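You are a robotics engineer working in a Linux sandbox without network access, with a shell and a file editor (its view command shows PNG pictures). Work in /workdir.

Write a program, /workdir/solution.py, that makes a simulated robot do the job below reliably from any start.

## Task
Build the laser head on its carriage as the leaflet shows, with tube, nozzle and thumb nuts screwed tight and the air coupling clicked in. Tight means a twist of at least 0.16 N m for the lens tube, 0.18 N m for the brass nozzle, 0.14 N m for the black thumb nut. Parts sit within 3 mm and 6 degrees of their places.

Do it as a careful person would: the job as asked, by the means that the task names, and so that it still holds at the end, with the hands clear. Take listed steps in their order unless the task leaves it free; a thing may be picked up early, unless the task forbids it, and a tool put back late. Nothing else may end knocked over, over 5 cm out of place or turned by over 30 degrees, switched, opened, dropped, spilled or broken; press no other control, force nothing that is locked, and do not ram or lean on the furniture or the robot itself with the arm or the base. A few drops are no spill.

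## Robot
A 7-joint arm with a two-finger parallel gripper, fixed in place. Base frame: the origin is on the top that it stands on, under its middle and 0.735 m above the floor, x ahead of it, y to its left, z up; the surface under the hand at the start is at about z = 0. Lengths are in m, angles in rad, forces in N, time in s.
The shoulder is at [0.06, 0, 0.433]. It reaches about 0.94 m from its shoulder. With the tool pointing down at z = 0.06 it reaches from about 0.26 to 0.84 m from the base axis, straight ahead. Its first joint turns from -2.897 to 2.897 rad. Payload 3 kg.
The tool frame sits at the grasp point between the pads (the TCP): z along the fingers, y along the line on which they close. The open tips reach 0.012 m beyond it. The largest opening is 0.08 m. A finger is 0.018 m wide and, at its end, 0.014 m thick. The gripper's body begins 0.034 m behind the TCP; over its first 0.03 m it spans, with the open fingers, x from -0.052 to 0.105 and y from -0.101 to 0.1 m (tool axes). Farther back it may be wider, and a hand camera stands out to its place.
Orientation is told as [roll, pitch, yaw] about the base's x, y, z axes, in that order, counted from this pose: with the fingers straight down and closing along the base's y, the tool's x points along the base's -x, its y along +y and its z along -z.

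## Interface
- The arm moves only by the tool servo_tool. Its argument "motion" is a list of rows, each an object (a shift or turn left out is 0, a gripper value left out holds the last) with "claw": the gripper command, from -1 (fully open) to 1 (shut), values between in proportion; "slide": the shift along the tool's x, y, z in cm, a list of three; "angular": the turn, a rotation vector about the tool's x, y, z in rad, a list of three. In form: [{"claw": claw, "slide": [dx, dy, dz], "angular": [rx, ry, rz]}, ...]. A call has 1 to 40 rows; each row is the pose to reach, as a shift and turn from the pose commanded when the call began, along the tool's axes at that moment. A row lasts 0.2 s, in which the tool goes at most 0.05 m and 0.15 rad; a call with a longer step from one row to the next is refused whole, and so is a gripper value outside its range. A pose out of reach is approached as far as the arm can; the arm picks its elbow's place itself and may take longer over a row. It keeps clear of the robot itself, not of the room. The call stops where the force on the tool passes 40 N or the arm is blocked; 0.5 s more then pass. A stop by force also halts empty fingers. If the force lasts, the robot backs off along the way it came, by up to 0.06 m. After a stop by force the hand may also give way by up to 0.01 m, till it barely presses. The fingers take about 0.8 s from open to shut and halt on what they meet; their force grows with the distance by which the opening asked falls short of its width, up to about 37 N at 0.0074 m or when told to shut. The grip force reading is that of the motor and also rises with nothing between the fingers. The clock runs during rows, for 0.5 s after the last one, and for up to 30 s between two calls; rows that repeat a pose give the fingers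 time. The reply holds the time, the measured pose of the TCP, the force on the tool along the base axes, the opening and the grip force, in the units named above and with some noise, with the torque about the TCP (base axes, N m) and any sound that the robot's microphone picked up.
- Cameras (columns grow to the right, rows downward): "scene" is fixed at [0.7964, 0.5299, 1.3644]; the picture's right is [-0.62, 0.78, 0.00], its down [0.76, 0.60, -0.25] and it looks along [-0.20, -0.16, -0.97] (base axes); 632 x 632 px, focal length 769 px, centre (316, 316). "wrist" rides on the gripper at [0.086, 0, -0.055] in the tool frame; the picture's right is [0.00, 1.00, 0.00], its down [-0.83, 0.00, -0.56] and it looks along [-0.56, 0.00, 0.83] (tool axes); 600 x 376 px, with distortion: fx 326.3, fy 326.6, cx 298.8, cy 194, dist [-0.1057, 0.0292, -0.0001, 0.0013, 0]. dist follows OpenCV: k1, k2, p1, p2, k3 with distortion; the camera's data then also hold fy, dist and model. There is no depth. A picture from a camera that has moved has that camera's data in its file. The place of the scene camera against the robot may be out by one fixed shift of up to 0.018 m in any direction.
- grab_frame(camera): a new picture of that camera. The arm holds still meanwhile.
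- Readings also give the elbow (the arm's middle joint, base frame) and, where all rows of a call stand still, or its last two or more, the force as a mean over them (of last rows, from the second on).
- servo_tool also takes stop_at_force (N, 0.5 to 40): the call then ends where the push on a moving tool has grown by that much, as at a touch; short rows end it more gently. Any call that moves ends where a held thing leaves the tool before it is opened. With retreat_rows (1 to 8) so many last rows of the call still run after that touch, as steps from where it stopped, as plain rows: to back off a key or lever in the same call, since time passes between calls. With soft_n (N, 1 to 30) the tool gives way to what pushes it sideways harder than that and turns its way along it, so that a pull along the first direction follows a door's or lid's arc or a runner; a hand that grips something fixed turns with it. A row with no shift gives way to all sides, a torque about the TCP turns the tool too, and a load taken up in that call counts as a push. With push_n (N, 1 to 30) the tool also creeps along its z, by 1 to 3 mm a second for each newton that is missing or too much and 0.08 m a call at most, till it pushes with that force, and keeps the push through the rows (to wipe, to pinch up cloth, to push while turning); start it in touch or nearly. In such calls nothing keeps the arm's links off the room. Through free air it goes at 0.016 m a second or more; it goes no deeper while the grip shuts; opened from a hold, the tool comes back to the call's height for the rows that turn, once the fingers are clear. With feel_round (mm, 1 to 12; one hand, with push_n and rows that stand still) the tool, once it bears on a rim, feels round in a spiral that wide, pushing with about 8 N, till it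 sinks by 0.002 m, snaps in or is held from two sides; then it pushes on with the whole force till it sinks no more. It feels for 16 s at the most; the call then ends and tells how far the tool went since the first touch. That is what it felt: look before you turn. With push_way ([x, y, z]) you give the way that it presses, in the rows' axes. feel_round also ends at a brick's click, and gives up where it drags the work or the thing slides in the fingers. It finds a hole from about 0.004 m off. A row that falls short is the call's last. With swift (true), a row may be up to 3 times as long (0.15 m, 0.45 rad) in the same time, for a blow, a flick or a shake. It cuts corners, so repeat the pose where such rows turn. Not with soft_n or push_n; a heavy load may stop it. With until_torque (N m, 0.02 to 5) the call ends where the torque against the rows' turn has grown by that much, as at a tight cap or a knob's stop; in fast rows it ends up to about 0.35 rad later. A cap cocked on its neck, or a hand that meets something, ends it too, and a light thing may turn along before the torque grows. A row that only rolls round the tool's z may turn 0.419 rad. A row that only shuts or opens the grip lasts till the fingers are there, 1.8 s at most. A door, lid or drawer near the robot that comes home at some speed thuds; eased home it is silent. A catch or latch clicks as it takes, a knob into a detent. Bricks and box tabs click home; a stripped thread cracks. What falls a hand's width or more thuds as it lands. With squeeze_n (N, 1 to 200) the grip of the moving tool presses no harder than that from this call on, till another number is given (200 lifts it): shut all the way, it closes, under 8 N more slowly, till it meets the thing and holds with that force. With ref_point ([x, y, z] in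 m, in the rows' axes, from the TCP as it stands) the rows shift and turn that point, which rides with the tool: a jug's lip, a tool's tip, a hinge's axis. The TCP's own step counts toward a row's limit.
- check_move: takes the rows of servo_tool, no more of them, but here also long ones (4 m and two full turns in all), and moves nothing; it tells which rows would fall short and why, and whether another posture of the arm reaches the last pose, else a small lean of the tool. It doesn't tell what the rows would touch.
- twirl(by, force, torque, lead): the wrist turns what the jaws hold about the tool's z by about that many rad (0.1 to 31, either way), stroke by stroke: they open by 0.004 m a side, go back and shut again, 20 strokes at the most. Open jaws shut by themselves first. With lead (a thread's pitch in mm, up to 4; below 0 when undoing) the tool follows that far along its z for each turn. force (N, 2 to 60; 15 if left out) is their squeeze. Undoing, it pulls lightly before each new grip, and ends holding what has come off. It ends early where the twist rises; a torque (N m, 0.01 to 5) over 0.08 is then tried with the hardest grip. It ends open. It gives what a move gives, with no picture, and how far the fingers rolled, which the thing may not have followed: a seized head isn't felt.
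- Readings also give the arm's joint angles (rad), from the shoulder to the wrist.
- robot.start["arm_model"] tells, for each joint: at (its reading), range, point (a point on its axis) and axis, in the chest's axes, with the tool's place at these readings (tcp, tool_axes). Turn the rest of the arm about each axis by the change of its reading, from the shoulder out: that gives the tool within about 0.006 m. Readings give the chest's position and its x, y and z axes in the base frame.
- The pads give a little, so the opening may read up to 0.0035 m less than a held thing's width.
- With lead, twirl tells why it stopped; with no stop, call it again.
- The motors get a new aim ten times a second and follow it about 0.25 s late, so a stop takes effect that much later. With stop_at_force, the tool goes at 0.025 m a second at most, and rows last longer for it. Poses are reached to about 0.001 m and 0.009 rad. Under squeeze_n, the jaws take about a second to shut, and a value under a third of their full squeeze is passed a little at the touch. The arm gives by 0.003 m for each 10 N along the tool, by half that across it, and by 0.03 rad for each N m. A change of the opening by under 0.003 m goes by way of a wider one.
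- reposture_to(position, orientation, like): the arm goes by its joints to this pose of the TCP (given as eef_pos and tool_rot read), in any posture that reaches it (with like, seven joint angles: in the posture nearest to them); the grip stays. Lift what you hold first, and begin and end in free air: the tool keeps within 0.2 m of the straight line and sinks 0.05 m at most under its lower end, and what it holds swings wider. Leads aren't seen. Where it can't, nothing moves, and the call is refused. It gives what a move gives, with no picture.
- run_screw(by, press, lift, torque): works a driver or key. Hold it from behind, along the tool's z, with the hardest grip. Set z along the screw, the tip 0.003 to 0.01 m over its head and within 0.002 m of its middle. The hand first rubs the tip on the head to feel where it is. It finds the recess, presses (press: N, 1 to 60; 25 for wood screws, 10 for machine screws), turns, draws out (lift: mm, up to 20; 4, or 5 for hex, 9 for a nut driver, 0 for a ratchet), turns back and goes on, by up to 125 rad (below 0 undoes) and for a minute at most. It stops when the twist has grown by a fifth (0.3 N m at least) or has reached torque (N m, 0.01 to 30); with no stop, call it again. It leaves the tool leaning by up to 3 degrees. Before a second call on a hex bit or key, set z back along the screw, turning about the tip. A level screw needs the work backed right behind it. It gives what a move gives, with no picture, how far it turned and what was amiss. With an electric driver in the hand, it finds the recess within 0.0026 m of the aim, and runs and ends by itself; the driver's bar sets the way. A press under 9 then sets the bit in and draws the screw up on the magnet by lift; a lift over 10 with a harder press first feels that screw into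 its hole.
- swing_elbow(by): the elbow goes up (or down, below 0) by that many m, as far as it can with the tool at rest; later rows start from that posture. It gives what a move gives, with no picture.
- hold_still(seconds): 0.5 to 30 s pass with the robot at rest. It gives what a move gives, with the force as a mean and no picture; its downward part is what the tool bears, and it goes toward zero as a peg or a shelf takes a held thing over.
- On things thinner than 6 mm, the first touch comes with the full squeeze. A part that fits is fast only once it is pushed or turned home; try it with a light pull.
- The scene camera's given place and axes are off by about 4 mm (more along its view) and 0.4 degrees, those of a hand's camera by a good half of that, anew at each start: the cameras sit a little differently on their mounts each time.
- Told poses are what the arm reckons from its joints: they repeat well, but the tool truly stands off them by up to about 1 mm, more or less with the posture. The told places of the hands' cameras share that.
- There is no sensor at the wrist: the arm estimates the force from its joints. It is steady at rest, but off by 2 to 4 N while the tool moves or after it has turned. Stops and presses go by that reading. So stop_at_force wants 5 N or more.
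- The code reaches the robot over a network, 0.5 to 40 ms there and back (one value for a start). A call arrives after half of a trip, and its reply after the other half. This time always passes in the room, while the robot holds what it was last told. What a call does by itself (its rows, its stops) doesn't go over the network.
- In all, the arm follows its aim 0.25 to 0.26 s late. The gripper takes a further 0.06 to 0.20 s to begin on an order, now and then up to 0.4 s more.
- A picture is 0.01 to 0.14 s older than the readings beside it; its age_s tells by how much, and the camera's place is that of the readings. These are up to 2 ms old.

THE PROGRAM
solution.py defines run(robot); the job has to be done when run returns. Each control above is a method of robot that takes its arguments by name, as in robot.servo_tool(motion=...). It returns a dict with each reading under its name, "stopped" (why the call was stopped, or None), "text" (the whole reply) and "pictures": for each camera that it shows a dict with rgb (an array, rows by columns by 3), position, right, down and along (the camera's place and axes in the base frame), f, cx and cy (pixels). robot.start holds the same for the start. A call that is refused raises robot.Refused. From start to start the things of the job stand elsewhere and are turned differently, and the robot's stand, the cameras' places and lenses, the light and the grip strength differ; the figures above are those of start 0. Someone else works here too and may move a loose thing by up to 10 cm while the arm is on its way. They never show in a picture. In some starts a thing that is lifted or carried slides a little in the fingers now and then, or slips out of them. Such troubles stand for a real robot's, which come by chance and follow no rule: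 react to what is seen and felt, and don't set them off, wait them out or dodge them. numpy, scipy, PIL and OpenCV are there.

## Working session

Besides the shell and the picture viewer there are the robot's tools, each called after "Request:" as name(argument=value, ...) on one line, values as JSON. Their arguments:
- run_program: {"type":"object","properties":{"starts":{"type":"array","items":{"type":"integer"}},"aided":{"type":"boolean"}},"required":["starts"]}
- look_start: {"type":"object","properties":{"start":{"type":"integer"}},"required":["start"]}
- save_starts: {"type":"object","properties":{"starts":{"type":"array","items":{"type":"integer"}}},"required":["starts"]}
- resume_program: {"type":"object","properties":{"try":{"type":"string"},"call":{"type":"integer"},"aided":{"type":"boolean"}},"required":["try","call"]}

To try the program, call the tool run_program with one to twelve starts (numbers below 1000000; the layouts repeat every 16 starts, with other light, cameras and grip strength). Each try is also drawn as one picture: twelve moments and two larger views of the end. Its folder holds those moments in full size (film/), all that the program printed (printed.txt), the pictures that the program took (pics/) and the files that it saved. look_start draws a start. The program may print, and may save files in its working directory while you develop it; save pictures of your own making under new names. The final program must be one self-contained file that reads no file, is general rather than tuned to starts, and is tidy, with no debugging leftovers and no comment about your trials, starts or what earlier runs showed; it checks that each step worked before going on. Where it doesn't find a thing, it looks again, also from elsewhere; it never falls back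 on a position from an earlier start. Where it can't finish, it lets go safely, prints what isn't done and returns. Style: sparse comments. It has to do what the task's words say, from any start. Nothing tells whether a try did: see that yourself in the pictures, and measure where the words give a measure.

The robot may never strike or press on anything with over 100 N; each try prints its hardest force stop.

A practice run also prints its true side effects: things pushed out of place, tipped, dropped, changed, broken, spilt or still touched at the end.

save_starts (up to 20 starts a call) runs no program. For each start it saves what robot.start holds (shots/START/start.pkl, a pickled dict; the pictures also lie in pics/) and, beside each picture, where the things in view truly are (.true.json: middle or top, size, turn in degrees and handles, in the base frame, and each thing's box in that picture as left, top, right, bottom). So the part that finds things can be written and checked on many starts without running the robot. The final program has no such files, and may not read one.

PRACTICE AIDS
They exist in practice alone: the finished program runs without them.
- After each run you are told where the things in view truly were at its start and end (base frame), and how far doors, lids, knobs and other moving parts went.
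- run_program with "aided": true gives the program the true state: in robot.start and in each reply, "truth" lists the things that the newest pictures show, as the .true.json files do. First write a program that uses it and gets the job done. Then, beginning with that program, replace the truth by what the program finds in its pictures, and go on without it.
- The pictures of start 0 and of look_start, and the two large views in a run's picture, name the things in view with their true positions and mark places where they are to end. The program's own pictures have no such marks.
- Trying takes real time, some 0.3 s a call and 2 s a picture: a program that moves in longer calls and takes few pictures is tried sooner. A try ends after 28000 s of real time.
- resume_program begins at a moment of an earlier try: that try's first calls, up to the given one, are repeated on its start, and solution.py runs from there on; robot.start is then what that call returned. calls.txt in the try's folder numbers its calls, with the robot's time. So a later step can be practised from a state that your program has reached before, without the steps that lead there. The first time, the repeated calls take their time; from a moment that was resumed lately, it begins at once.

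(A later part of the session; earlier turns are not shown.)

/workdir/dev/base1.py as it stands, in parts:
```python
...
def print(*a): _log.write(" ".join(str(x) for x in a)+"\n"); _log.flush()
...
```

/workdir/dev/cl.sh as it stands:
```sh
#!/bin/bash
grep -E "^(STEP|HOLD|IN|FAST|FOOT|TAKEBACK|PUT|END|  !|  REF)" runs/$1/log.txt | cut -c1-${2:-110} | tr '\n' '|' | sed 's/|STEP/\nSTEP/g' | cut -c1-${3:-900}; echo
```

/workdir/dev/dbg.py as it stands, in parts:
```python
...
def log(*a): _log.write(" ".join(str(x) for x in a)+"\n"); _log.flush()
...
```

```bash
cd /workdir; dev/cl.sh 023_start57 90 2500 | head -8; echo; dev/cl.sh 023_start28 90 420 | grep -E "!|TAKEBACK|PUT|False"; grep -nE "^(STEP|TOOK|PUT|  grip)" runs/023_start57/log.txt | cut -c1-130 | head -50
```

```text
STEP left spacer call 48|PUT spacer -0.35 upright|  ! travel Trouble a move ended early (the held thing left the tool; the commanded pose is|  ! check_fingers Dropped the spacer left the fingers|  ! insert Dropped the spacer left the fingers|PUT spacer -0.62 upright|HOLD spacer [-0.9 -0.7  0. ] 0.48 true [(array([-0.1,  0.1,  0.2]), 0)]|IN left spacer [ -0.1   0.6 -33.7] 0.034|FAST left spacer True|FOOT left spacer 0.5
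STEP right spacer call 114|HOLD spacer [-0.6 -0.8  0. ] 0.49 true [(array([-0.9,  0.3,  0.2]), 0)]|IN right spacer [ -0.9   0.8 -33.4] 0.034|FAST right spacer True|FOOT right spacer 11.3|FOOT right spacer 11.4|TAKEBACK right spacer 0.0454|  REFUSED reposture_to {'position': [-0.19308949139574147, 0.3458944183478545, 0.068700000|  REFUSED reposture_to {'position': [-0.19308949139574147, 0.3458944183478545, 0.068700000|  REFUSED reposture_to {'position': [-0.19308949139574147, 0.3458944183478545, 0.068700000|  REFUSED reposture_to {'position': [-0.19308949139574147, 0.3458944183478545, 0.068700000|  ! travel Trouble a move ended early (out of reach)|  REFUSED reposture_to {'position': [-0.19308949139574147, 0.3458944183478545, 0.068700000|  REFUSED reposture_to {'position': [-0.19308949139574147, 0.3458944183478545, 0.068700000|  REFUSED reposture_to {'position': [-0.19308949139574147, 0.3458944183478545, 0.068700000|  REFUSED reposture_to {'position': [-0.19308949139574147, 0.3458944183478545, 0.068700000|  ! travel Trouble a move ended early (out of reach)|  REFUSED reposture_to {'position': [-0.19308949139574147, 0.3458944183478545, 0.068700000|  REFUSED reposture_to {'position': [-0.19308949139574147, 0.3458944183478545, 0.068700000|  REFUSED reposture_to {'position': [-0.19308949139574147, 0.3458944183478545, 0.068700000|  REFUSED reposture_to {'position': [-0.19308949139574147, 0.3458944183478545, 0.068700000|  ! travel Trouble a move ended early (out of reach)|  REFUSED reposture_to {'position': [-0.19308949139574147, 0.3458944183478545, 0.068700000|  REFUSED reposture_to {'position': [-0.19308949139574147, 0.3458944183478545, 0.068700000|  REFUSED reposture_to {'position': [-0.19308949139574147, 0.3458944183478545, 0.068700000|  REFUSED reposture_to {'position': [-0.19308949139574147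, 0.3458944183478545, 0.068700000|  ! travel Trouble a move ended early (out of reach)|  REFUSED reposture_to {'position': [-0.19308949139574147, 0.3458944183478545, 0.068700000|  REFUSED reposture_to {'position': [-0.19308949139574147, 0.3458944183478545, 0.068700000|  REFUSED reposture_to {'position': [-0.19308949139574147, 0.3458944183478545, 0.068700000|  REFUSED reposture_to {'position': [-0.19308949139574147, 0.3458944183478545, 0.068700000|  ! travel Trouble a move ended early (out of reach)|  REFUSED reposture_to {'position': [-0.19308949139574147, 0.3458944183478545, 0.068700000|  REFUSED reposture_to {'position': [-0.19308949139574147, 0.3458944183478545, 0.0687


STEP right spacer call 37|PUT spacer -0.2 upright|HOLD spacer [-0.1  0.5  0. ] 0.44 true [(array([0.1, 0.1, 0.3]), 0)]|IN right spacer [ -0.2  -0.5 -33.8] 0.034|FAST right spacer True|FOOT right spacer 0.4
STEP right wheel call 92|PUT wheel -0.62 upright|HOLD wheel [-2.1 -0.4  0. ] 0.87 true [(array([-1.4,  0.4,  0.1]), 0)]|IN right wheel [  2.    0.3 -43.7] 0.044|FAST right wheel True|FOOT right wheel -0.2
STEP air coupling call 180|HOLD coupling [ 0.6 -0.5 -0. ] 0.4 true [(array([-0.3, -0.1,  0.3]), 0)]|IN air coupling [ -1.2   0.  -55. ] 0.055|FAST air coupling True|FOOT air coupling 2.8|FOOT air coupling 2.6|TAKEBACK air coupling 0.0526|  ! take_back Trouble the air coupling is stuck|FOOT air coupling 3.4|FOOT air coupling 3.0|TAKEBACK air coupling 0.053|  ! take_back Trouble the air coupling is stuck|FOOT air coupl
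63:STEP left spacer call 48
64:  grip spacer [0.2024 0.101  0.0159] upright tw 133 tilt -0.35 open 0.028 then -0.35 upright
73:TOOK spacer [0.2019 0.1008 0.005 ] [ 3.4423 -0.     10.2408] open 0.015 [('spacer', [0.2, 0.101, 0.005], 0, -36.0), ('spacer', 
74:PUT spacer -0.35 upright
81:  grip spacer [0.1948 0.3156 0.0137] upright tw 137 tilt 0.00 open 0.028 then 0.00 upright
88:TOOK spacer [0.1947 0.3146 0.005 ] [-0.3059  0.      9.1016] open 0.015 [('spacer', [0.193, 0.314, 0.005], 0, 8.0), ('spacer', 
94:  grip spacer [ 0.3463 -0.0606  0.0172] upright tw 60 tilt -0.62 open 0.028 then -0.62 upright
109:TOOK spacer [ 0.3465 -0.0604  0.005 ] [ 7.3403 -0.      9.9955] open 0.0151 [('spacer', [0.201, 0.295, 0.005], 0, 11.0), ('spa
110:PUT spacer -0.62 upright
123:  grip spacer [0.1958 0.3168 0.0137] upright tw 149 tilt 0.00 open 0.028 then 0.00 upright
128:  grip spacer [0.1956 0.3147 0.0137] upright tw 41 tilt 0.00 open 0.028 then 0.00 upright
135:TOOK spacer [0.1953 0.3143 0.005 ] [0.3483 0.     9.2007] open 0.0151 [('spacer', [0.201, 0.295, 0.005], 0, 11.0), ('spacer', 
153:STEP right spacer call 114
154:  grip spacer [0.2027 0.295  0.0137] upright tw 44 tilt 0.00 open 0.028 then 0.00 upright
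163:TOOK spacer [0.2026 0.2946 0.005 ] [0.2079 0.     8.2018] open 0.0151 [('spacer', [0.203, 0.296, 0.005], 0, 10.0), ('spacer', 
193:  grip spacer [-0.1931  0.3459  0.0137] upright tw 54 tilt 0.00 open 0.028 then 0.00 upright
200:  grip spacer [-0.1931  0.3459  0.0137] upright tw 18 tilt 0.00 open 0.028 then 0.00 upright
206:  grip spacer [-0.1931  0.3459  0.0137] upright tw 90 tilt 0.00 open 0.028 then 0.00 upright
212:  grip spacer [-0.1931  0.3459  0.0137] upright tw -18 tilt 0.00 open 0.028 then 0.00 upright
218:  grip spacer [-0.1931  0.3459  0.0137] upright tw 126 tilt 0.00 open 0.028 then 0.00 upright
224:  grip spacer [-0.1931  0.3459  0.0137] upright tw -54 tilt 0.00 open 0.028 then 0.00 upright
230:  grip spacer [-0.1931  0.3459  0.0137] upright tw 162 tilt 0.00 open 0.028 then 0.00 upright
236:  grip spacer [-0.1931  0.3459  0.0137] upright tw -90 tilt 0.00 open 0.028 then 0.00 upright
242:  grip spacer [-0.1931  0.3459  0.0137] upright tw 198 tilt 0.00 open 0.028 then 0.00 upright
248:  grip spacer [-0.1931  0.3459  0.0137] upright tw -126 tilt 0.00 open 0.028 then 0.00 upright
254:  grip spacer [-0.1931  0.3459  0.0159] upright tw 54 tilt 0.35 open 0.028 then 0.35 upright
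260:  grip spacer [-0.1931  0.3459  0.0159] upright tw 54 tilt -0.35 open 0.028 then -0.35 upright
362:  grip spacer [0.3666 0.6409 0.0138] lying tw 156 tilt 0.00 open 0.028 then 0.00 lying
393:  grip spacer [0.3319 0.3474 0.0256] lying tw 83 tilt 0.90 open 0.028 then -0.62 upright
399:  grip spacer [0.3308 0.3467 0.0256] lying tw 83 tilt 0.90 open 0.028 then -0.62 upright
405:  grip spacer [0.3351 0.3422 0.0248] lying tw 85 tilt 0.00 open 0.028 then 0.00 lying
416:  grip spacer [0.3356 0.343  0.0252] lying tw -97 tilt 0.20 open 0.028 then 0.20 lying
532:  grip spacer [0.3553 0.3661 0.0253] lying tw 77 tilt 0.00 open 0.028 then 0.00 lying
537:  grip spacer [0.4341 0.3004 0.0776] lying tw 141 tilt 0.90 open 0.028 then -0.62 upright
546:  grip spacer [0.3342 0.3472 0.0249] lying tw -87 tilt -0.09 open 0.028 then -0.09 lying
678:  grip spacer [0.3871 0.2482 0.0776] lying tw 51 tilt 0.90 open 0.028 then -0.62 upright
683:  grip spacer [0.3371 0.3453 0.0253] lying tw 83 tilt 0.20 open 0.028 then 0.20 lying
693:  grip spacer [0.3534 0.371  0.0256] lying tw 82 tilt 0.90 open 0.028 then -0.62 upright
699:  grip spacer [0.3569 0.368  0.0246] lying tw 76 tilt 0.00 open 0.028 then 0.00 lying
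708:  grip spacer [0.3366 0.3441 0.0237] lying tw 86 tilt 0.00 open 0.028 then 0.00 lying
718:  grip spacer [0.3103 0.3269 0.0256] lying tw 82 tilt 0.90 open 0.028 then -0.62 upright
724:  grip spacer [0.3095 0.3253 0.0256] lying tw 81 tilt 0.90 open 0.028 then -0.62 upright
730:  grip spacer [0.3129 0.3219 0.0263] lying tw 81 tilt 0.08 open 0.028 then 0.08 lying
849:  grip spacer [0.3555 0.3718 0.0256] lying tw 86 tilt 0.90 open 0.028 then -0.62 upright
1345:  grip spacer [ 0.1508 -0.3143  0.0137] upright tw 74 tilt 0.00 open 0.028 then 0.00 upright
```

```bash
cd /workdir; sed -n 86,94p runs/023_start57/log.txt | cut -c1-260; echo ...; sed -n 153,193p runs/023_start57/log.txt | cut -c1-240; echo; dev/cl.sh 023_start28 90 1800 | grep "air coup"; cat runs/023_start28/printed.txt
```

```text
  #65 servo 10 {'stop_at_force': 8} 140.9 [0.1949, 0.315, 0.0142] [0.002, -0.003, -2.726] F [0.6, 0.3, -0.7] o 0.0286 0.0 q [0.7, 0.0, 2.7, 0.0, -0.2, -2.4] 
  #66 servo 1 {'squeeze_n': 30} 142.1 [0.1949, 0.315, 0.0141] [0.002, -0.003, -2.726] F [0.5, 0.4, -0.6] o 0.015 23.0 q [0.7, 0.0, 2.7, 0.0, -0.2, -2.4] 
TOOK spacer [0.1947 0.3146 0.005 ] [-0.3059  0.      9.1016] open 0.015 [('spacer', [0.193, 0.314, 0.005], 0, 8.0), ('spacer', [0.345, -0.06, 0.005], 0, 142.0)]
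  #67 servo 4  143.5 [0.1951, 0.3142, 0.0642] [0.002, -0.003, -2.726] F [1.0, 0.5, -1.5] o 0.0 18.2 q [0.5, 0.0, 2.8, -0.0, -0.1, -2.4] 
  #68 repos 0  144.2 [0.195, 0.3139, 0.0641] [0.002, -0.003, -2.726] F [1.0, 1.0, -1.5] o 0.0 18.0 q [0.5, -0.0, 2.8, -0.0, -0.2, -2.4] ['stopped: the held thing left the tool; the commanded pose is now the measured one']
  ! travel Trouble a move ended early (the held thing left the tool; the commanded pose is now the measured one)
  ! check_fingers Dropped the spacer left the fingers
  ! insert Dropped the spacer left the fingers
  grip spacer [ 0.3463 -0.0606  0.0172] upright tw 60 tilt -0.62 open 0.028 then -0.62 upright
...
STEP right spacer call 114
  grip spacer [0.2027 0.295  0.0137] upright tw 44 tilt 0.00 open 0.028 then 0.00 upright
  #115 servo 1  239.4 [0.3886, 0.3447, 0.0956] [-0.003, 0.0, 1.485] F [0.8, -0.5, -1.6] o 0.0282 0.1 q [0.5, 0.0, 2.4, -0.0, 0.2, -0.6] 
  #116 repos 0  240.8 [0.2024, 0.2944, 0.077] [-0.003, -0.002, 1.881] F [-0.5, 0.4, -2.5] o 0.0282 0.0 q [0.5, 0.0, 2.8, 0.0, -0.2, -0.8] 
  #117 servo 1  241.5 [0.2029, 0.2958, 0.0691] [0.002, 0.004, 1.883] F [0.7, 0.8, -1.9] o 0.0282 0.0 q [0.5, 0.0, 2.8, 0.0, -0.2, -0.8] 
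  #118 picture wrist right spacer
  saw nut(0.334 0.386 t1.03 v1.50) tube(0.360 0.472 t0.51 v1.50) spacer(0.203 0.295 t1.22 v1.50) wheel(0.279 0.234 t0.67 v1.50)
  #119 servo 4  244.0 [0.2027, 0.2948, 0.0536] [0.002, 0.004, 1.883] F [0.5, 1.6, -0.4] o 0.0282 0.1 q [0.6, 0.0, 2.8, 0.0, -0.2, -0.8] 
  #120 servo 10 {'stop_at_force': 8} 246.5 [0.2031, 0.295, 0.0141] [0.002, 0.004, 1.883] F [0.6, -2.1, 0.2] o 0.0282 0.0 q [0.7, 0.0, 2.7, 0.0, -0.3, -0.8] 
  #121 servo 1 {'squeeze_n': 30} 247.6 [0.203, 0.295, 0.0132] [0.002, 0.004, 1.883] F [0.0, -1.7, -0.5] o 0.0151 22.7 q [0.7, 0.0, 2.7, 0.0, -0.3, -0.8] 
TOOK spacer [0.2026 0.2946 0.005 ] [0.2079 0.     8.2018] open 0.0151 [('spacer', [0.203, 0.296, 0.005], 0, 10.0), ('spacer', [0.388, 0.345, 0.039], 0, -62.0)]
  #122 servo 5  249.3 [0.2024, 0.2947, 0.078] [0.002, 0.004, 1.883] F [-0.8, -0.4, -0.9] o 0.0151 22.7 q [0.5, 0.0, 2.8, 0.0, -0.2, -0.8] 
  #123 repos 0  251.3 [0.3344, 0.2913, 0.0954] [0.0, 0.0, 1.66] F [-1.1, -0.4, -2.0] o 0.0151 23.1 q [0.4, 0.0, 2.6, -0.0, 0.0, -0.8] 
  #124 picture wrist right spacer
HOLD spacer [-0.6 -0.8  0. ] 0.49 true [(array([-0.9,  0.3,  0.2]), 0)]
  #125 servo 5 {'stop_at_force': 5} 253.7 [0.3339, 0.2913, 0.0839] [0.0, 0.0, 1.66] F [-0.1, -0.8, 1.0] o 0.0151 22.7 q [0.5, 0.0, 2.6, -0.0, 0.0, -0.8] 
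  #126 servo 23 {'stop_at_force': 5.0} 256.6 [0.3339, 0.2908, 0.0668] [0.0, 0.0, 1.66] F [1.9, 0.7, 0.2] o 0.0151 23.1 q [0.6, 0.0, 2.6, -0.0, -0.0, -0.8] ["stopped in row 12: the force on the tool changed by as much as was asked; the comma
  #127 servo 4 {'push_n': 6, 'feel_round': 4} 264.1 [0.3333, 0.2915, 0.0466] [-0.005, -0.004, 1.655] F [1.9, 0.1, 2.2] o 0.015 23.1 q [0.6, -0.0, 2.6, -0.0, -0.1, -0.8] ['the tool went since the first touch: [-0.0007, 0.0005, -0.0006]', 'st
IN right spacer [ -0.9   0.8 -33.4] 0.034
  #128 servo 1  265.0 [0.3332, 0.2915, 0.0466] [-0.005, -0.004, 1.655] F [0.2, 0.7, 2.4] o 0.0231 0.3 q [0.6, -0.0, 2.6, -0.0, -0.1, -0.8] 
FAST right spacer True
  #129 servo 6  266.7 [0.3333, 0.2913, 0.0922] [0.004, -0.002, 1.653] F [-0.2, -0.7, -2.1] o 0.0229 0.1 q [0.5, 0.0, 2.6, -0.0, 0.0, -0.8] 
  #130 servo 1  267.7 [0.3334, 0.2914, 0.0923] [0.004, -0.002, 1.653] F [0.0, -0.8, -1.1] o 0.0109 0.1 q [0.5, 0.0, 2.6, -0.0, 0.0, -0.8] 
  #131 servo 1  268.4 [0.3351, 0.2916, 0.0921] [0.004, -0.002, 1.655] F [-0.2, -0.3, -2.4] o 0.0109 0.0 q [0.5, 0.0, 2.6, -0.0, 0.0, -0.8] 
  #132 servo 10 {'stop_at_force': 5} 270.8 [0.335, 0.2913, 0.0673] [0.002, -0.002, 1.653] F [1.6, 0.0, 2.1] o 0.0109 0.0 q [0.6, 0.0, 2.6, -0.0, -0.0, -0.8] ["stopped in row 9: the force on the tool changed by as much as was asked; the comm
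  #133 servo 4  272.1 [0.3353, 0.2914, 0.0953] [0.0, 0.002, 1.653] F [0.3, -0.1, 0.8] o 0.0109 0.0 q [0.4, 0.0, 2.6, -0.0, 0.1, -0.8] 
FOOT right spacer 11.3
  #134 servo 1  272.9 [0.3353, 0.2914, 0.0952] [0.0, 0.003, 1.653] F [-0.4, -0.4, 0.9] o 0.0109 0.0 q [0.4, 0.0, 2.6, -0.0, 0.1, -0.8] 
  #135 servo 1  273.6 [0.3353, 0.2914, 0.0952] [0.0, 0.003, 1.653] F [-0.1, -0.4, 0.5] o 0.0109 0.0 q [0.4, 0.0, 2.6, -0.0, 0.1, -0.8] 
  #136 servo 1  274.3 [0.3351, 0.2913, 0.0914] [0.0, 0.003, 1.653] F [0.1, -0.9, 2.4] o 0.0109 0.1 q [0.5, 0.0, 2.6, -0.0, 0.0, -0.8] 
  #137 servo 10 {'stop_at_force': 5} 276.7 [0.3354, 0.2919, 0.0674] [0.0, 0.003, 1.653] F [0.0, 3.1, 0.8] o 0.0109 0.1 q [0.6, -0.0, 2.6, -0.1, -0.0, -0.8] ["stopped in row 9: the force on the tool changed by as much as was asked; the comma
  #138 servo 4  278.1 [0.335, 0.291, 0.0953] [0.0, 0.002, 1.653] F [0.7, 1.4, -0.7] o 0.0109 0.1 q [0.4, 0.0, 2.6, -0.1, 0.1, -0.8] 
FOOT right spacer 11.4
TAKEBACK right spacer 0.0454
  #139 servo 1  279.1 [0.335, 0.291, 0.0952] [0.0, 0.003, 1.653] F [0.5, 1.4, -0.6] o 0.024 0.0 q [0.4, 0.0, 2.6, -0.1, 0.1, -0.8] 
  #140 repos 0  279.9 [0.3351, 0.2912, 0.0937] [0.0, 0.003, 1.672] F [0.2, 0.9, -0.4] o 0.024 0.1 q [0.5, 0.0, 2.6, -0.1, 0.0, -0.8] 
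  #141 servo 9 {'stop_at_force': 8} 282.2 [0.3353, 0.2914, 0.0589] [0.0, 0.002, 1.67] F [0.9, 1.5, 2.1] o 0.024 0.0 q [0.6, -0.0, 2.6, -0.1, -0.0, -0.8] 
  #142 servo 1 {'squeeze_n': 30} 283.3 [0.3337, 0.2914, 0.0588] [0.002, 0.003, 1.683] F [-2.3, -0.4, 1.7] o 0.0079 22.9 q [0.6, -0.0, 2.6, -0.1, -0.0, -0.8] 
  #143 servo 1  284.7 [0.3337, 0.2914, 0.0588] [0.002, 0.003, 1.683] F [0.7, -0.1, 1.2] o 0.0238 0.0 q [0.6, -0.0, 2.6, -0.1, -0.0, -0.8] 
  #144 servo 6  286.4 [0.3357, 0.2916, 0.094] [0.002, 0.004, 1.674] F [1.1, 1.7, -0.3] o 0.0238 0.1 q [0.5, 0.0, 2.6, -0.1, 0.1, -0.8] 
  grip spacer [-0.1931  0.3459  0.0137] upright tw 54 tilt 0.00 open 0.028 then 0.00 upright

STEP air coupling call 180|HOLD coupling [ 0.6 -0.5 -0. ] 0.4 true [(array([-0.3, -0.1,  0.3]), 0)]|IN air coupling [ -1.2   0.  -55. ] 0.055|FAST air coupling True|FOOT air coupling 2.8|FOOT air coupling 2.6|TAKEBACK air coupling 0.0526|  ! take_back Trouble the air coupling is stuck|FOOT air coupling 3.4|FOOT air coupling 3.0|TAKEBACK air coupling 0.053|  ! take_back Trouble the air coupling is stuck|FOOT air coupling 4.9|FOOT air coupling 4.8|TAKEBACK air coupling 0.054799999999999995|PUT coupling 0.0 upright|HOLD coupling [-0.3 -0.5 -0. ] 0.51 true [(array([-0.4, -0.1, -0.1]), 0)]|IN air coupling [  0.   -0.2 -55.9] 0.055|FAST air coupling True|FOOT air coupling 0.4
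```

```bash
cd /workdir; grep -E "^MAP" runs/023_start57/log.txt runs/023_start28/log.txt runs/022_start41/log.txt | cut -c1-150; n=$(grep -n "STEP air coup" runs/023_start28/log.txt | cut -d: -f1); sed -n "$((n+11)),$((n+28))p" runs/023_start28/log.txt | sed 's/ q \[[^]]*\]//' | cut -c1-330; echo; n=$(grep -n "STEP pointer" runs/023_start28/log.txt | cut -d: -f1); sed -n "$((n-16)),$((n-5))p" runs/023_start28/log.txt | sed 's/ q \[[^]]*\]//' | cut -c1-330
```

```text
runs/023_start57/log.txt:MAP [0.3861 0.2942 0.    ] 225.04708934996418 [-0.0011 -0.      0.0014 -0.0011  0.0017  0.0025] True wheel(0.212 0.389 t1.14 
runs/023_start28/log.txt:MAP [0.4801 0.1866 0.    ] 179.86899510891567 [-0.0005  0.0016 -0.0026  0.0045  0.0033  0.002 ] True spacer(0.564 0.291 t1.18
runs/022_start41/log.txt:MAP [0.3841 0.2924 0.    ] 225.05099037510826 [-0.0004  0.0011  0.003   0.0011  0.0052  0.0013] True nozzle(0.443 0.440 t1.18
  #188 repos 0  711.0 [0.4362, 0.1736, 0.1028] [-0.002, 0.001, 2.269] F [-0.4, 0.1, -0.4] o 0.0135 22.9 
  #189 picture wrist air coupling
HOLD coupling [ 0.6 -0.5 -0. ] 0.4 true [(array([-0.3, -0.1,  0.3]), 0)]
  #190 servo 5 {'stop_at_force': 5} 712.6 [0.4357, 0.1741, 0.0917] [-0.002, 0.0, 2.269] F [0.6, -0.4, 0.1] o 0.0135 22.8 
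  #191 servo 9 {'stop_at_force': 5.0} 714.6 [0.4357, 0.1739, 0.0834] [-0.002, 0.0, 2.269] F [-0.7, 0.8, -0.1] o 0.0135 23.0 ["stopped in row 8: the force on the tool changed by as much as was asked; the commanded pose now lies on the row's line, as far along as the tool got"]
  #192 servo 4 {'push_n': 6, 'feel_round': 4} 720.8 [0.435, 0.1751, 0.082] [0.007, 0.002, 2.264] F [-1.8, -0.5, 0.6] o 0.0135 23.5 ['the tool went since the first touch: [-0.0005, 0.0012, -0.0015]', 'stopped in row 4: it sank and bears again, or is held from two sides; the commanded pose is now the measured one']
IN air coupling [ -1.2   0.  -55. ] 0.055
  #193 servo 10 {'push_n': 15} 723.3 [0.4353, 0.1749, 0.0801] [0.007, 0.002, 2.264] F [-4.4, -1.8, 12.2] o 0.0135 22.8 
  #194 servo 11 {'stop_at_force': 6} 725.8 [0.4352, 0.1745, 0.0799] [0.0, 0.0, 2.264] F [-0.6, -0.3, -1.7] o 0.0135 22.8 ["stopped in row 10: the force on the tool changed by as much as was asked; the commanded pose now lies on the row's line, as far along as the tool got"]
  #195 servo 1  726.9 [0.4352, 0.1757, 0.0798] [0.0, 0.0, 2.264] F [0.0, -0.8, -0.7] o 0.0216 0.1 
FAST air coupling True
  #196 servo 4  728.2 [0.4355, 0.1765, 0.1054] [0.0, 0.0, 2.264] F [0.5, 0.0, -0.3] o 0.0216 0.1 
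  #197 servo 1  729.1 [0.4356, 0.1765, 0.1053] [-0.002, 0.0, 2.264] F [0.6, -0.1, -0.3] o 0.001 0.0 
  #198 servo 1  729.8 [0.4363, 0.1744, 0.1054] [-0.002, 0.0, 2.264] F [0.2, 0.0, 0.0] o 0.001 0.2 
  #199 servo 5 {'stop_at_force': 5} 731.3 [0.4364, 0.1746, 0.0961] [0.0, 0.0, 2.264] F [-0.5, -1.0, 0.2] o 0.001 0.1 
  #200 servo 7 {'stop_at_force': 5.0} 732.6 [0.4363, 0.1742, 0.0938] [0.0, 0.0, 2.264] F [0.0, 1.2, -0.7] o 0.001 0.2 ["stopped in row 4: the force on the tool changed by as much as was asked; the commanded pose now lies on the row's line, as far along as the tool got"]
  #201 servo 4  733.9 [0.4363, 0.1739, 0.1093] [0.0, 0.0, 2.264] F [0.0, 0.6, -0.1] o 0.001 0.1 
FOOT air coupling 2.8

  #265 picture wrist air coupling
HOLD coupling [-0.3 -0.5 -0. ] 0.51 true [(array([-0.4, -0.1, -0.1]), 0)]
  #266 servo 5 {'stop_at_force': 5} 820.3 [0.4359, 0.1731, 0.092] [-0.002, 0.0, 2.264] F [0.1, 0.4, 0.6] o 0.014 23.2 
  #267 servo 9 {'stop_at_force': 5.0} 822.3 [0.4361, 0.1731, 0.0826] [-0.002, 0.0, 2.264] F [0.9, -0.1, -1.7] o 0.014 23.1 ["stopped in row 8: the force on the tool changed by as much as was asked; the commanded pose now lies on the row's line, as far along as the tool got"]
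IN air coupling [  0.   -0.2 -55.9] 0.055
  #268 servo 10 {'push_n': 15} 824.9 [0.4367, 0.1729, 0.0763] [-0.004, 0.0, 2.262] F [-3.0, -2.2, 14.2] o 0.014 23.4 ['heard: snap']
  #269 servo 11 {'stop_at_force': 6} 827.5 [0.4366, 0.1728, 0.0765] [-0.002, 0.0, 2.264] F [0.5, -0.4, -0.5] o 0.014 23.3 ["stopped in row 10: the force on the tool changed by as much as was asked; the commanded pose now lies on the row's line, as far along as the tool got"]
  #270 servo 1  828.4 [0.4356, 0.1729, 0.0763] [-0.002, 0.0, 2.264] F [0.8, -1.2, 0.2] o 0.0221 0.1 
FAST air coupling True
  #271 servo 4  829.7 [0.4355, 0.173, 0.1054] [0.011, 0.0, 2.264] F [0.0, -0.3, -0.4] o 0.0221 0.1 
  #272 servo 1  830.6 [0.4354, 0.1733, 0.1043] [0.011, 0.0, 2.264] F [0.6, 0.0, -0.6] o 0.0021 0.1 
  #273 servo 1  831.3 [0.4352, 0.1745, 0.1042] [0.011, 0.0, 2.264] F [-0.2, 0.3, -1.1] o 0.0021 0.0 
```

```bash
cd /workdir; cat src/30_carriage.py; grep -h -A0 -i "click" runs/0{1[5-9],2}*/log.txt | grep -o "sound[^']*" | sort | uniq -c
```

```text
# ---------------------------------------------------------------- the carriage
# Its frame: origin on the bench under its middle, x to the right and y to the back as the leaflet draws it.

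BASE = octagon(0.085, -0.0795, 0.0795, 0.0095, 0.008)
PLATE = octagon(0.064, -0.056, 0.058, 0.009, 0.0335)
BLOCK = octagon(0.058, 0.0, 0.052, 0.003, 0.060)
STUDS = [(-0.038, -0.034), (0.038, -0.034)]
SLOT, BOSS, POINTER_HOLE, AIR_HOLE = (-0.044, 0.026), (0.0, 0.026), (0.044, 0.039), (0.044, 0.013)
STUD_TOP = 0.066
CAMERA_SPREAD = np.array([0.003, 0.003, 0.004, 0.004, 0.004, 0.004])


def carriage_outline(eye, bare=True):
    """The carriage's edges that show from the eye."""
    pieces = []
    for corners, only_far in ((BASE, True), (PLATE, True), (BLOCK, False)):
        points, tangents = along_edges(corners, 0.004)
        far = ((eye - points) * np.cross(tangents, UP)).sum(1) < 0
        pieces.append((points[far | (not only_far)], tangents[far | (not only_far)]))
    pieces += [circle((a * 0.074, b * 0.066, 0.0083), 0.005, 16) for a in (-1, 1) for b in (-1, 1)]
    if bare:
        pieces.append(circle((*BOSS, 0.068), 0.007, 24))
    points, tangents = (np.vstack(z) for z in zip(*pieces))
    hidden = behind_box(points, eye, (-0.059, -0.001, 0.034), (0.059, 0.053, 0.0595)) & (points[:, 2] < 0.05)
    hidden |= behind_box(points, eye, (-0.066, -0.058, 0.02), (0.066, 0.06, 0.034)) & (points[:, 2] < 0.02)
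    return points[~hidden], tangents[~hidden]


def fit_carriage(views, pose, spread, reaches, fix=None, fix_spread=None, bare=True):
    """Refines the carriage's pose (x, y, z, yaw) and, with fix_spread, the camera's correction as well."""
    def place(x, view):
        if fix_spread is not None:
            view.correct(x[4:])
        return x[:3], turn_z(x[3])

    def outline(x, view):
        return carriage_outline((view.eye - x[:3]) @ turn_z(x[3]), bare)

    if fix_spread is not None:
        pose, spread = np.r_[pose, fix], np.r_[spread, fix_spread]
    return fit_edges(views, outline, place, pose, spread, reaches)


def lock_on_carriage(view, pose, steps):
    """The carriage's pose as this view alone has it, sought so many steps to each side of the given one."""
    shifts = sorted(np.ndindex(2 * steps + 1, 2 * steps + 1), key=lambda s: np.hypot(s[0] - steps, s[1] - steps))
    best = (pose, 0.0)
    for shift in shifts:
        start = pose + np.r_[0.007 * (np.array(shift) - steps), 0, 0]
        found, (share,) = fit_carriage([view], start, (0.01, 0.01, 0.005, 0.03), (8, 5, 3, 3, 2, 2))
        best = max(best, (found, share), key=lambda fit: fit[1])
        if share > 0.8:
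            break
    return best


def reconcile(views, sightings, pose, fix):
    """The carriage's pose and the camera's correction that agree with the corners as each view shows them."""
    def misses(x):
        for view in views:
            view.correct(x[4:])
        off = [view.project(carriage_corners(x)) - seen for view, seen in zip(views, sightings)]
        return np.r_[np.ravel(off), x[4:] / CAMERA_SPREAD, x[2] / 0.0001]

    x = optimize.least_squares(misses, np.r_[pose, fix], x_scale=0.001).x
    misses(x)
    return x[:4], x[4:]


def carriage_corners(pose):
    return pose[:3] + np.vstack([BASE, BLOCK])[::2] @ turn_z(pose[3]).T


def bench_tint(view):
    """The tint of the green bench: the commonest green one."""
    tint = tints(view.light)[view.clear > 0]
    green = tint[(tint[:, 0] < -0.25) & (tint[:, 1] < 0.1) & (tint[:, 2] > -4)]
    return np.median(green, 0) if len(green) > 500 else np.array([-0.7, -0.45, -1.5])


def guess_carriage(view):
    """The carriage's pose from one wide view and the share of its edges found there."""
    step, low, shape, half = 0.004, (-0.3, -0.9), (330, 450), 32
    tint = tints(cv2.GaussianBlur(view.light, (0, 0), 0.8)) - bench_tint(view)
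    teal = np.clip((tint[..., 1] - 0.12) / 0.3, 0, 1) * np.clip((tint[..., 1] - tint[..., 0] - 0.15) / 0.4, 0, 1)
    green = np.clip(1.5 - np.hypot(tint[..., 0] / 0.45, tint[..., 1] / 0.22), 0, 1)
    maps = []
    for image in (teal, green):
        level, known = level_map(view, image.astype(np.float32), low, shape, step, 0.008)
        maps.append(level * known)
    blob = cv2.blur(maps[0], (45, 45)) * np.minimum(cv2.blur(maps[1], (75, 75)), 0.3)
    guesses = []
    for row, column in peaks_of(blob, 3, 30):
        centre = np.array([low[0] + column * step, low[1] + row * step, 0.0])
        windows = [cv2.getRectSubPix(m, (2 * half + 41, 2 * half + 41), (float(column), float(row))) for m in maps]
        for yaw in np.radians(np.arange(0, 360, 5)):
            def drawn(*outlines):
                points = np.vstack(outlines) @ turn_z(yaw).T
                eye = view.eye - centre
                points = eye + (points - eye) * ((0.008 - eye[2]) / (points[:, 2] - eye[2]))[:, None]
                mask = np.zeros((2 * half + 1, 2 * half + 1), np.float32)
                hull = cv2.convexHull(np.round((points[:, :2] / step + half) * 16).astype(np.int32))
                return cv2.fillConvexPoly(mask, hull, 1.0, shift=4)

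            base, around = drawn(BASE), drawn(BASE * (1.18, 1.18, 1))
            body = np.maximum(drawn(PLATE, PLATE * (1, 1, 0.7)), drawn(BLOCK, BLOCK * (1, 1, 0.55)))
            rim, outside = base * (1 - body), around * (1 - base) * (1 - body)
            weights = (rim / rim.sum() - 0.5 * body / body.sum() - 0.5 * outside / outside.sum(),
                       0.5 * outside / outside.sum() - 0.5 * body / body.sum() - 0.2 * rim / rim.sum())
            score = sum(cv2.matchTemplate(w, t, cv2.TM_CCORR) for w, t in zip(windows, weights))
            _, best, _, (du, dv) = cv2.minMaxLoc(score)
            guesses.append((best, centre[0] + (du - 20) * step, centre[1] + (dv - 20) * step, 0.0, yaw))
    tried, results = [], []
    for _, *pose in sorted(guesses, reverse=True):
        if len(tried) < 8 and all(apart(pose, t) > 0.04 or abs(wrap(pose[3] - t[3])) > 0.3 for t in tried):
            tried.append(pose)
            pose, (share,) = fit_carriage([view], pose, (0.01, 0.01, 0.004, 0.1), (5, 4, 3, 2, 2))
            results.append((share, pose))
    share, pose = max(results, key=lambda r: r[0], default=(0.0, None))
    return pose, share


def peaks_of(image, count, radius):
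    image, found = image.copy(), []
    for _ in range(count):
        row, column = np.unravel_index(image.argmax(), image.shape)
        if image[row, column] <= 0:
            break
        found.append((row, column))
        image[max(row - radius, 0):row + radius, max(column - radius, 0):column + radius] = 0
    return found
```

```bash
cd /workdir; grep -h REFUSED runs/023_start57/log.txt | sed 's/.*} //' | sort | uniq -c | cut -c1-300; grep -m1 REFUSED runs/023_start57/log.txt | cut -c1-420; grep -E "squeeze_n" runs/023_start57/log.txt | tail -n +7 | sed 's/ q \[[^]]*\]//' | cut -c1-140;  grep -h "snap" runs/0{1[5-9],2}*/log.txt | grep -oE "servo [0-9]+ \{[^}]*\}" | sort | uniq -c; python3 - <<'E'
import glob,re,collections,numpy as np
D=collections.defaultdict(list)
for f in glob.glob('runs/02[0-9]*/log.txt')+glob.glob('runs/01[5-9]*/log.txt'):
    L=open(f).read().split('\n')
    for i,l in enumerate(L):
        m=re.match(r'IN (.*) \[(.*)\] (.*)',l)
        if m:
            v=[float(x) for x in m.group(2).split()]; k=m.group(1).replace('left ','').replace('right ','')
            D[k].append((v[0],v[1],-v[2]-1000*float(m.group(3)),'feel_round' in L[i-1]))
for k,v in D.items():
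    v=np.array(v); print(k,len(v),'felt',int(v[:,3].sum()),'dz nofeel',np.percentile(v[v[:,3]==0,2],[0,10,50,90,100]).round(1),'felt',v[v[:,3]==1,2].round(1),'xy max',np.abs(v[:,:2]).max(0))
E
```

```text
    119 it found no way there; nothing moved
  REFUSED reposture_to {'position': [-0.19308949139574147, 0.3458944183478545, 0.06870000000000001], 'orientation': [0.0, 0.0, 3.141592653589793], 'like': [2.2017435886412082, 0.5671492711781162, 8.443442891005099e-05, 2.525140437676759, 0.0006510571491840348, 0.04948203409461606, -0.9389408007364368]} it found no way there; nothing moved
     19 servo 10 {'push_n': 15}
spacer 57 felt 24 dz nofeel [-0.9 -0.4  0.   0.3  0.4] felt [-0.3 -0.6 -0.1 -0.1 -0.2 -0.1 -0.2  1.7 -0.3 -0.3  0.1 -0.4  0.3  0.1
  0.2 -0.2 -0.2  0.1 -0.2  0.1  0.2  0.1 -0.3  0.2] xy max [1.8 1.2]
wheel 48 felt 21 dz nofeel [-0.3 -0.2  0.   0.2  0.3] felt [ 0.   0.1 -0.2 -0.3  0.   0.1 -0.1  0.  -0.2 -0.2 -0.3  0.1 -0.1  0.3
  0.1 -0.1 -0.2  0.   0.2 -0.1  0. ] xy max [2. 1.]
thumb nut 44 felt 5 dz nofeel [-0.9 -0.4 -0.2  0.1  1.1] felt [-0.2 -0.2  0.  -0.4 -0.2] xy max [1.2 1.5]
air coupling 20 felt 10 dz nofeel [0.2 0.4 0.8 1.2 1.2] felt [-0.1  0.  -0.3 -2.5 -1.5 -0.5  0.  -0.5 -1.9 -0.7] xy max [1.6 0.8]
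pointer 17 felt 5 dz nofeel [-0.2 -0.1  0.1  0.4  0.5] felt [0.1 0.2 0.  0.  0. ] xy max [1.9 1.1]
mirror slide 17 felt 10 dz nofeel [-0.2 -0.2 -0.1  0.2  0.3] felt [-0.2  0.1 -0.1  0.2 -0.2  0.2  0.3 -0.5  0.  -0.1] xy max [0.9 1.4]
lens tube 17 felt 1 dz nofeel [-0.4  0.1  0.5  0.7  0.8] felt [0.2] xy max [1.  0.9]
lens 18 felt 7 dz nofeel [-0.1 -0.1  0.2  0.2  0.5] felt [ 0.3  0.2 -0.2 -0.2 -0.2  5.6  0. ] xy max [2.8 0.7]
seal ring 17 felt 7 dz nofeel [-0.2 -0.1  0.2  0.4  0.4] felt [0.2 0.1 0.4 0.1 0.9 0.  0.2] xy max [1.1 0.6]
nozzle 17 felt 1 dz nofeel [-0.1 -0.1  0.1  0.2  0.6] felt [0.2] xy max [0.4 1.4]
```

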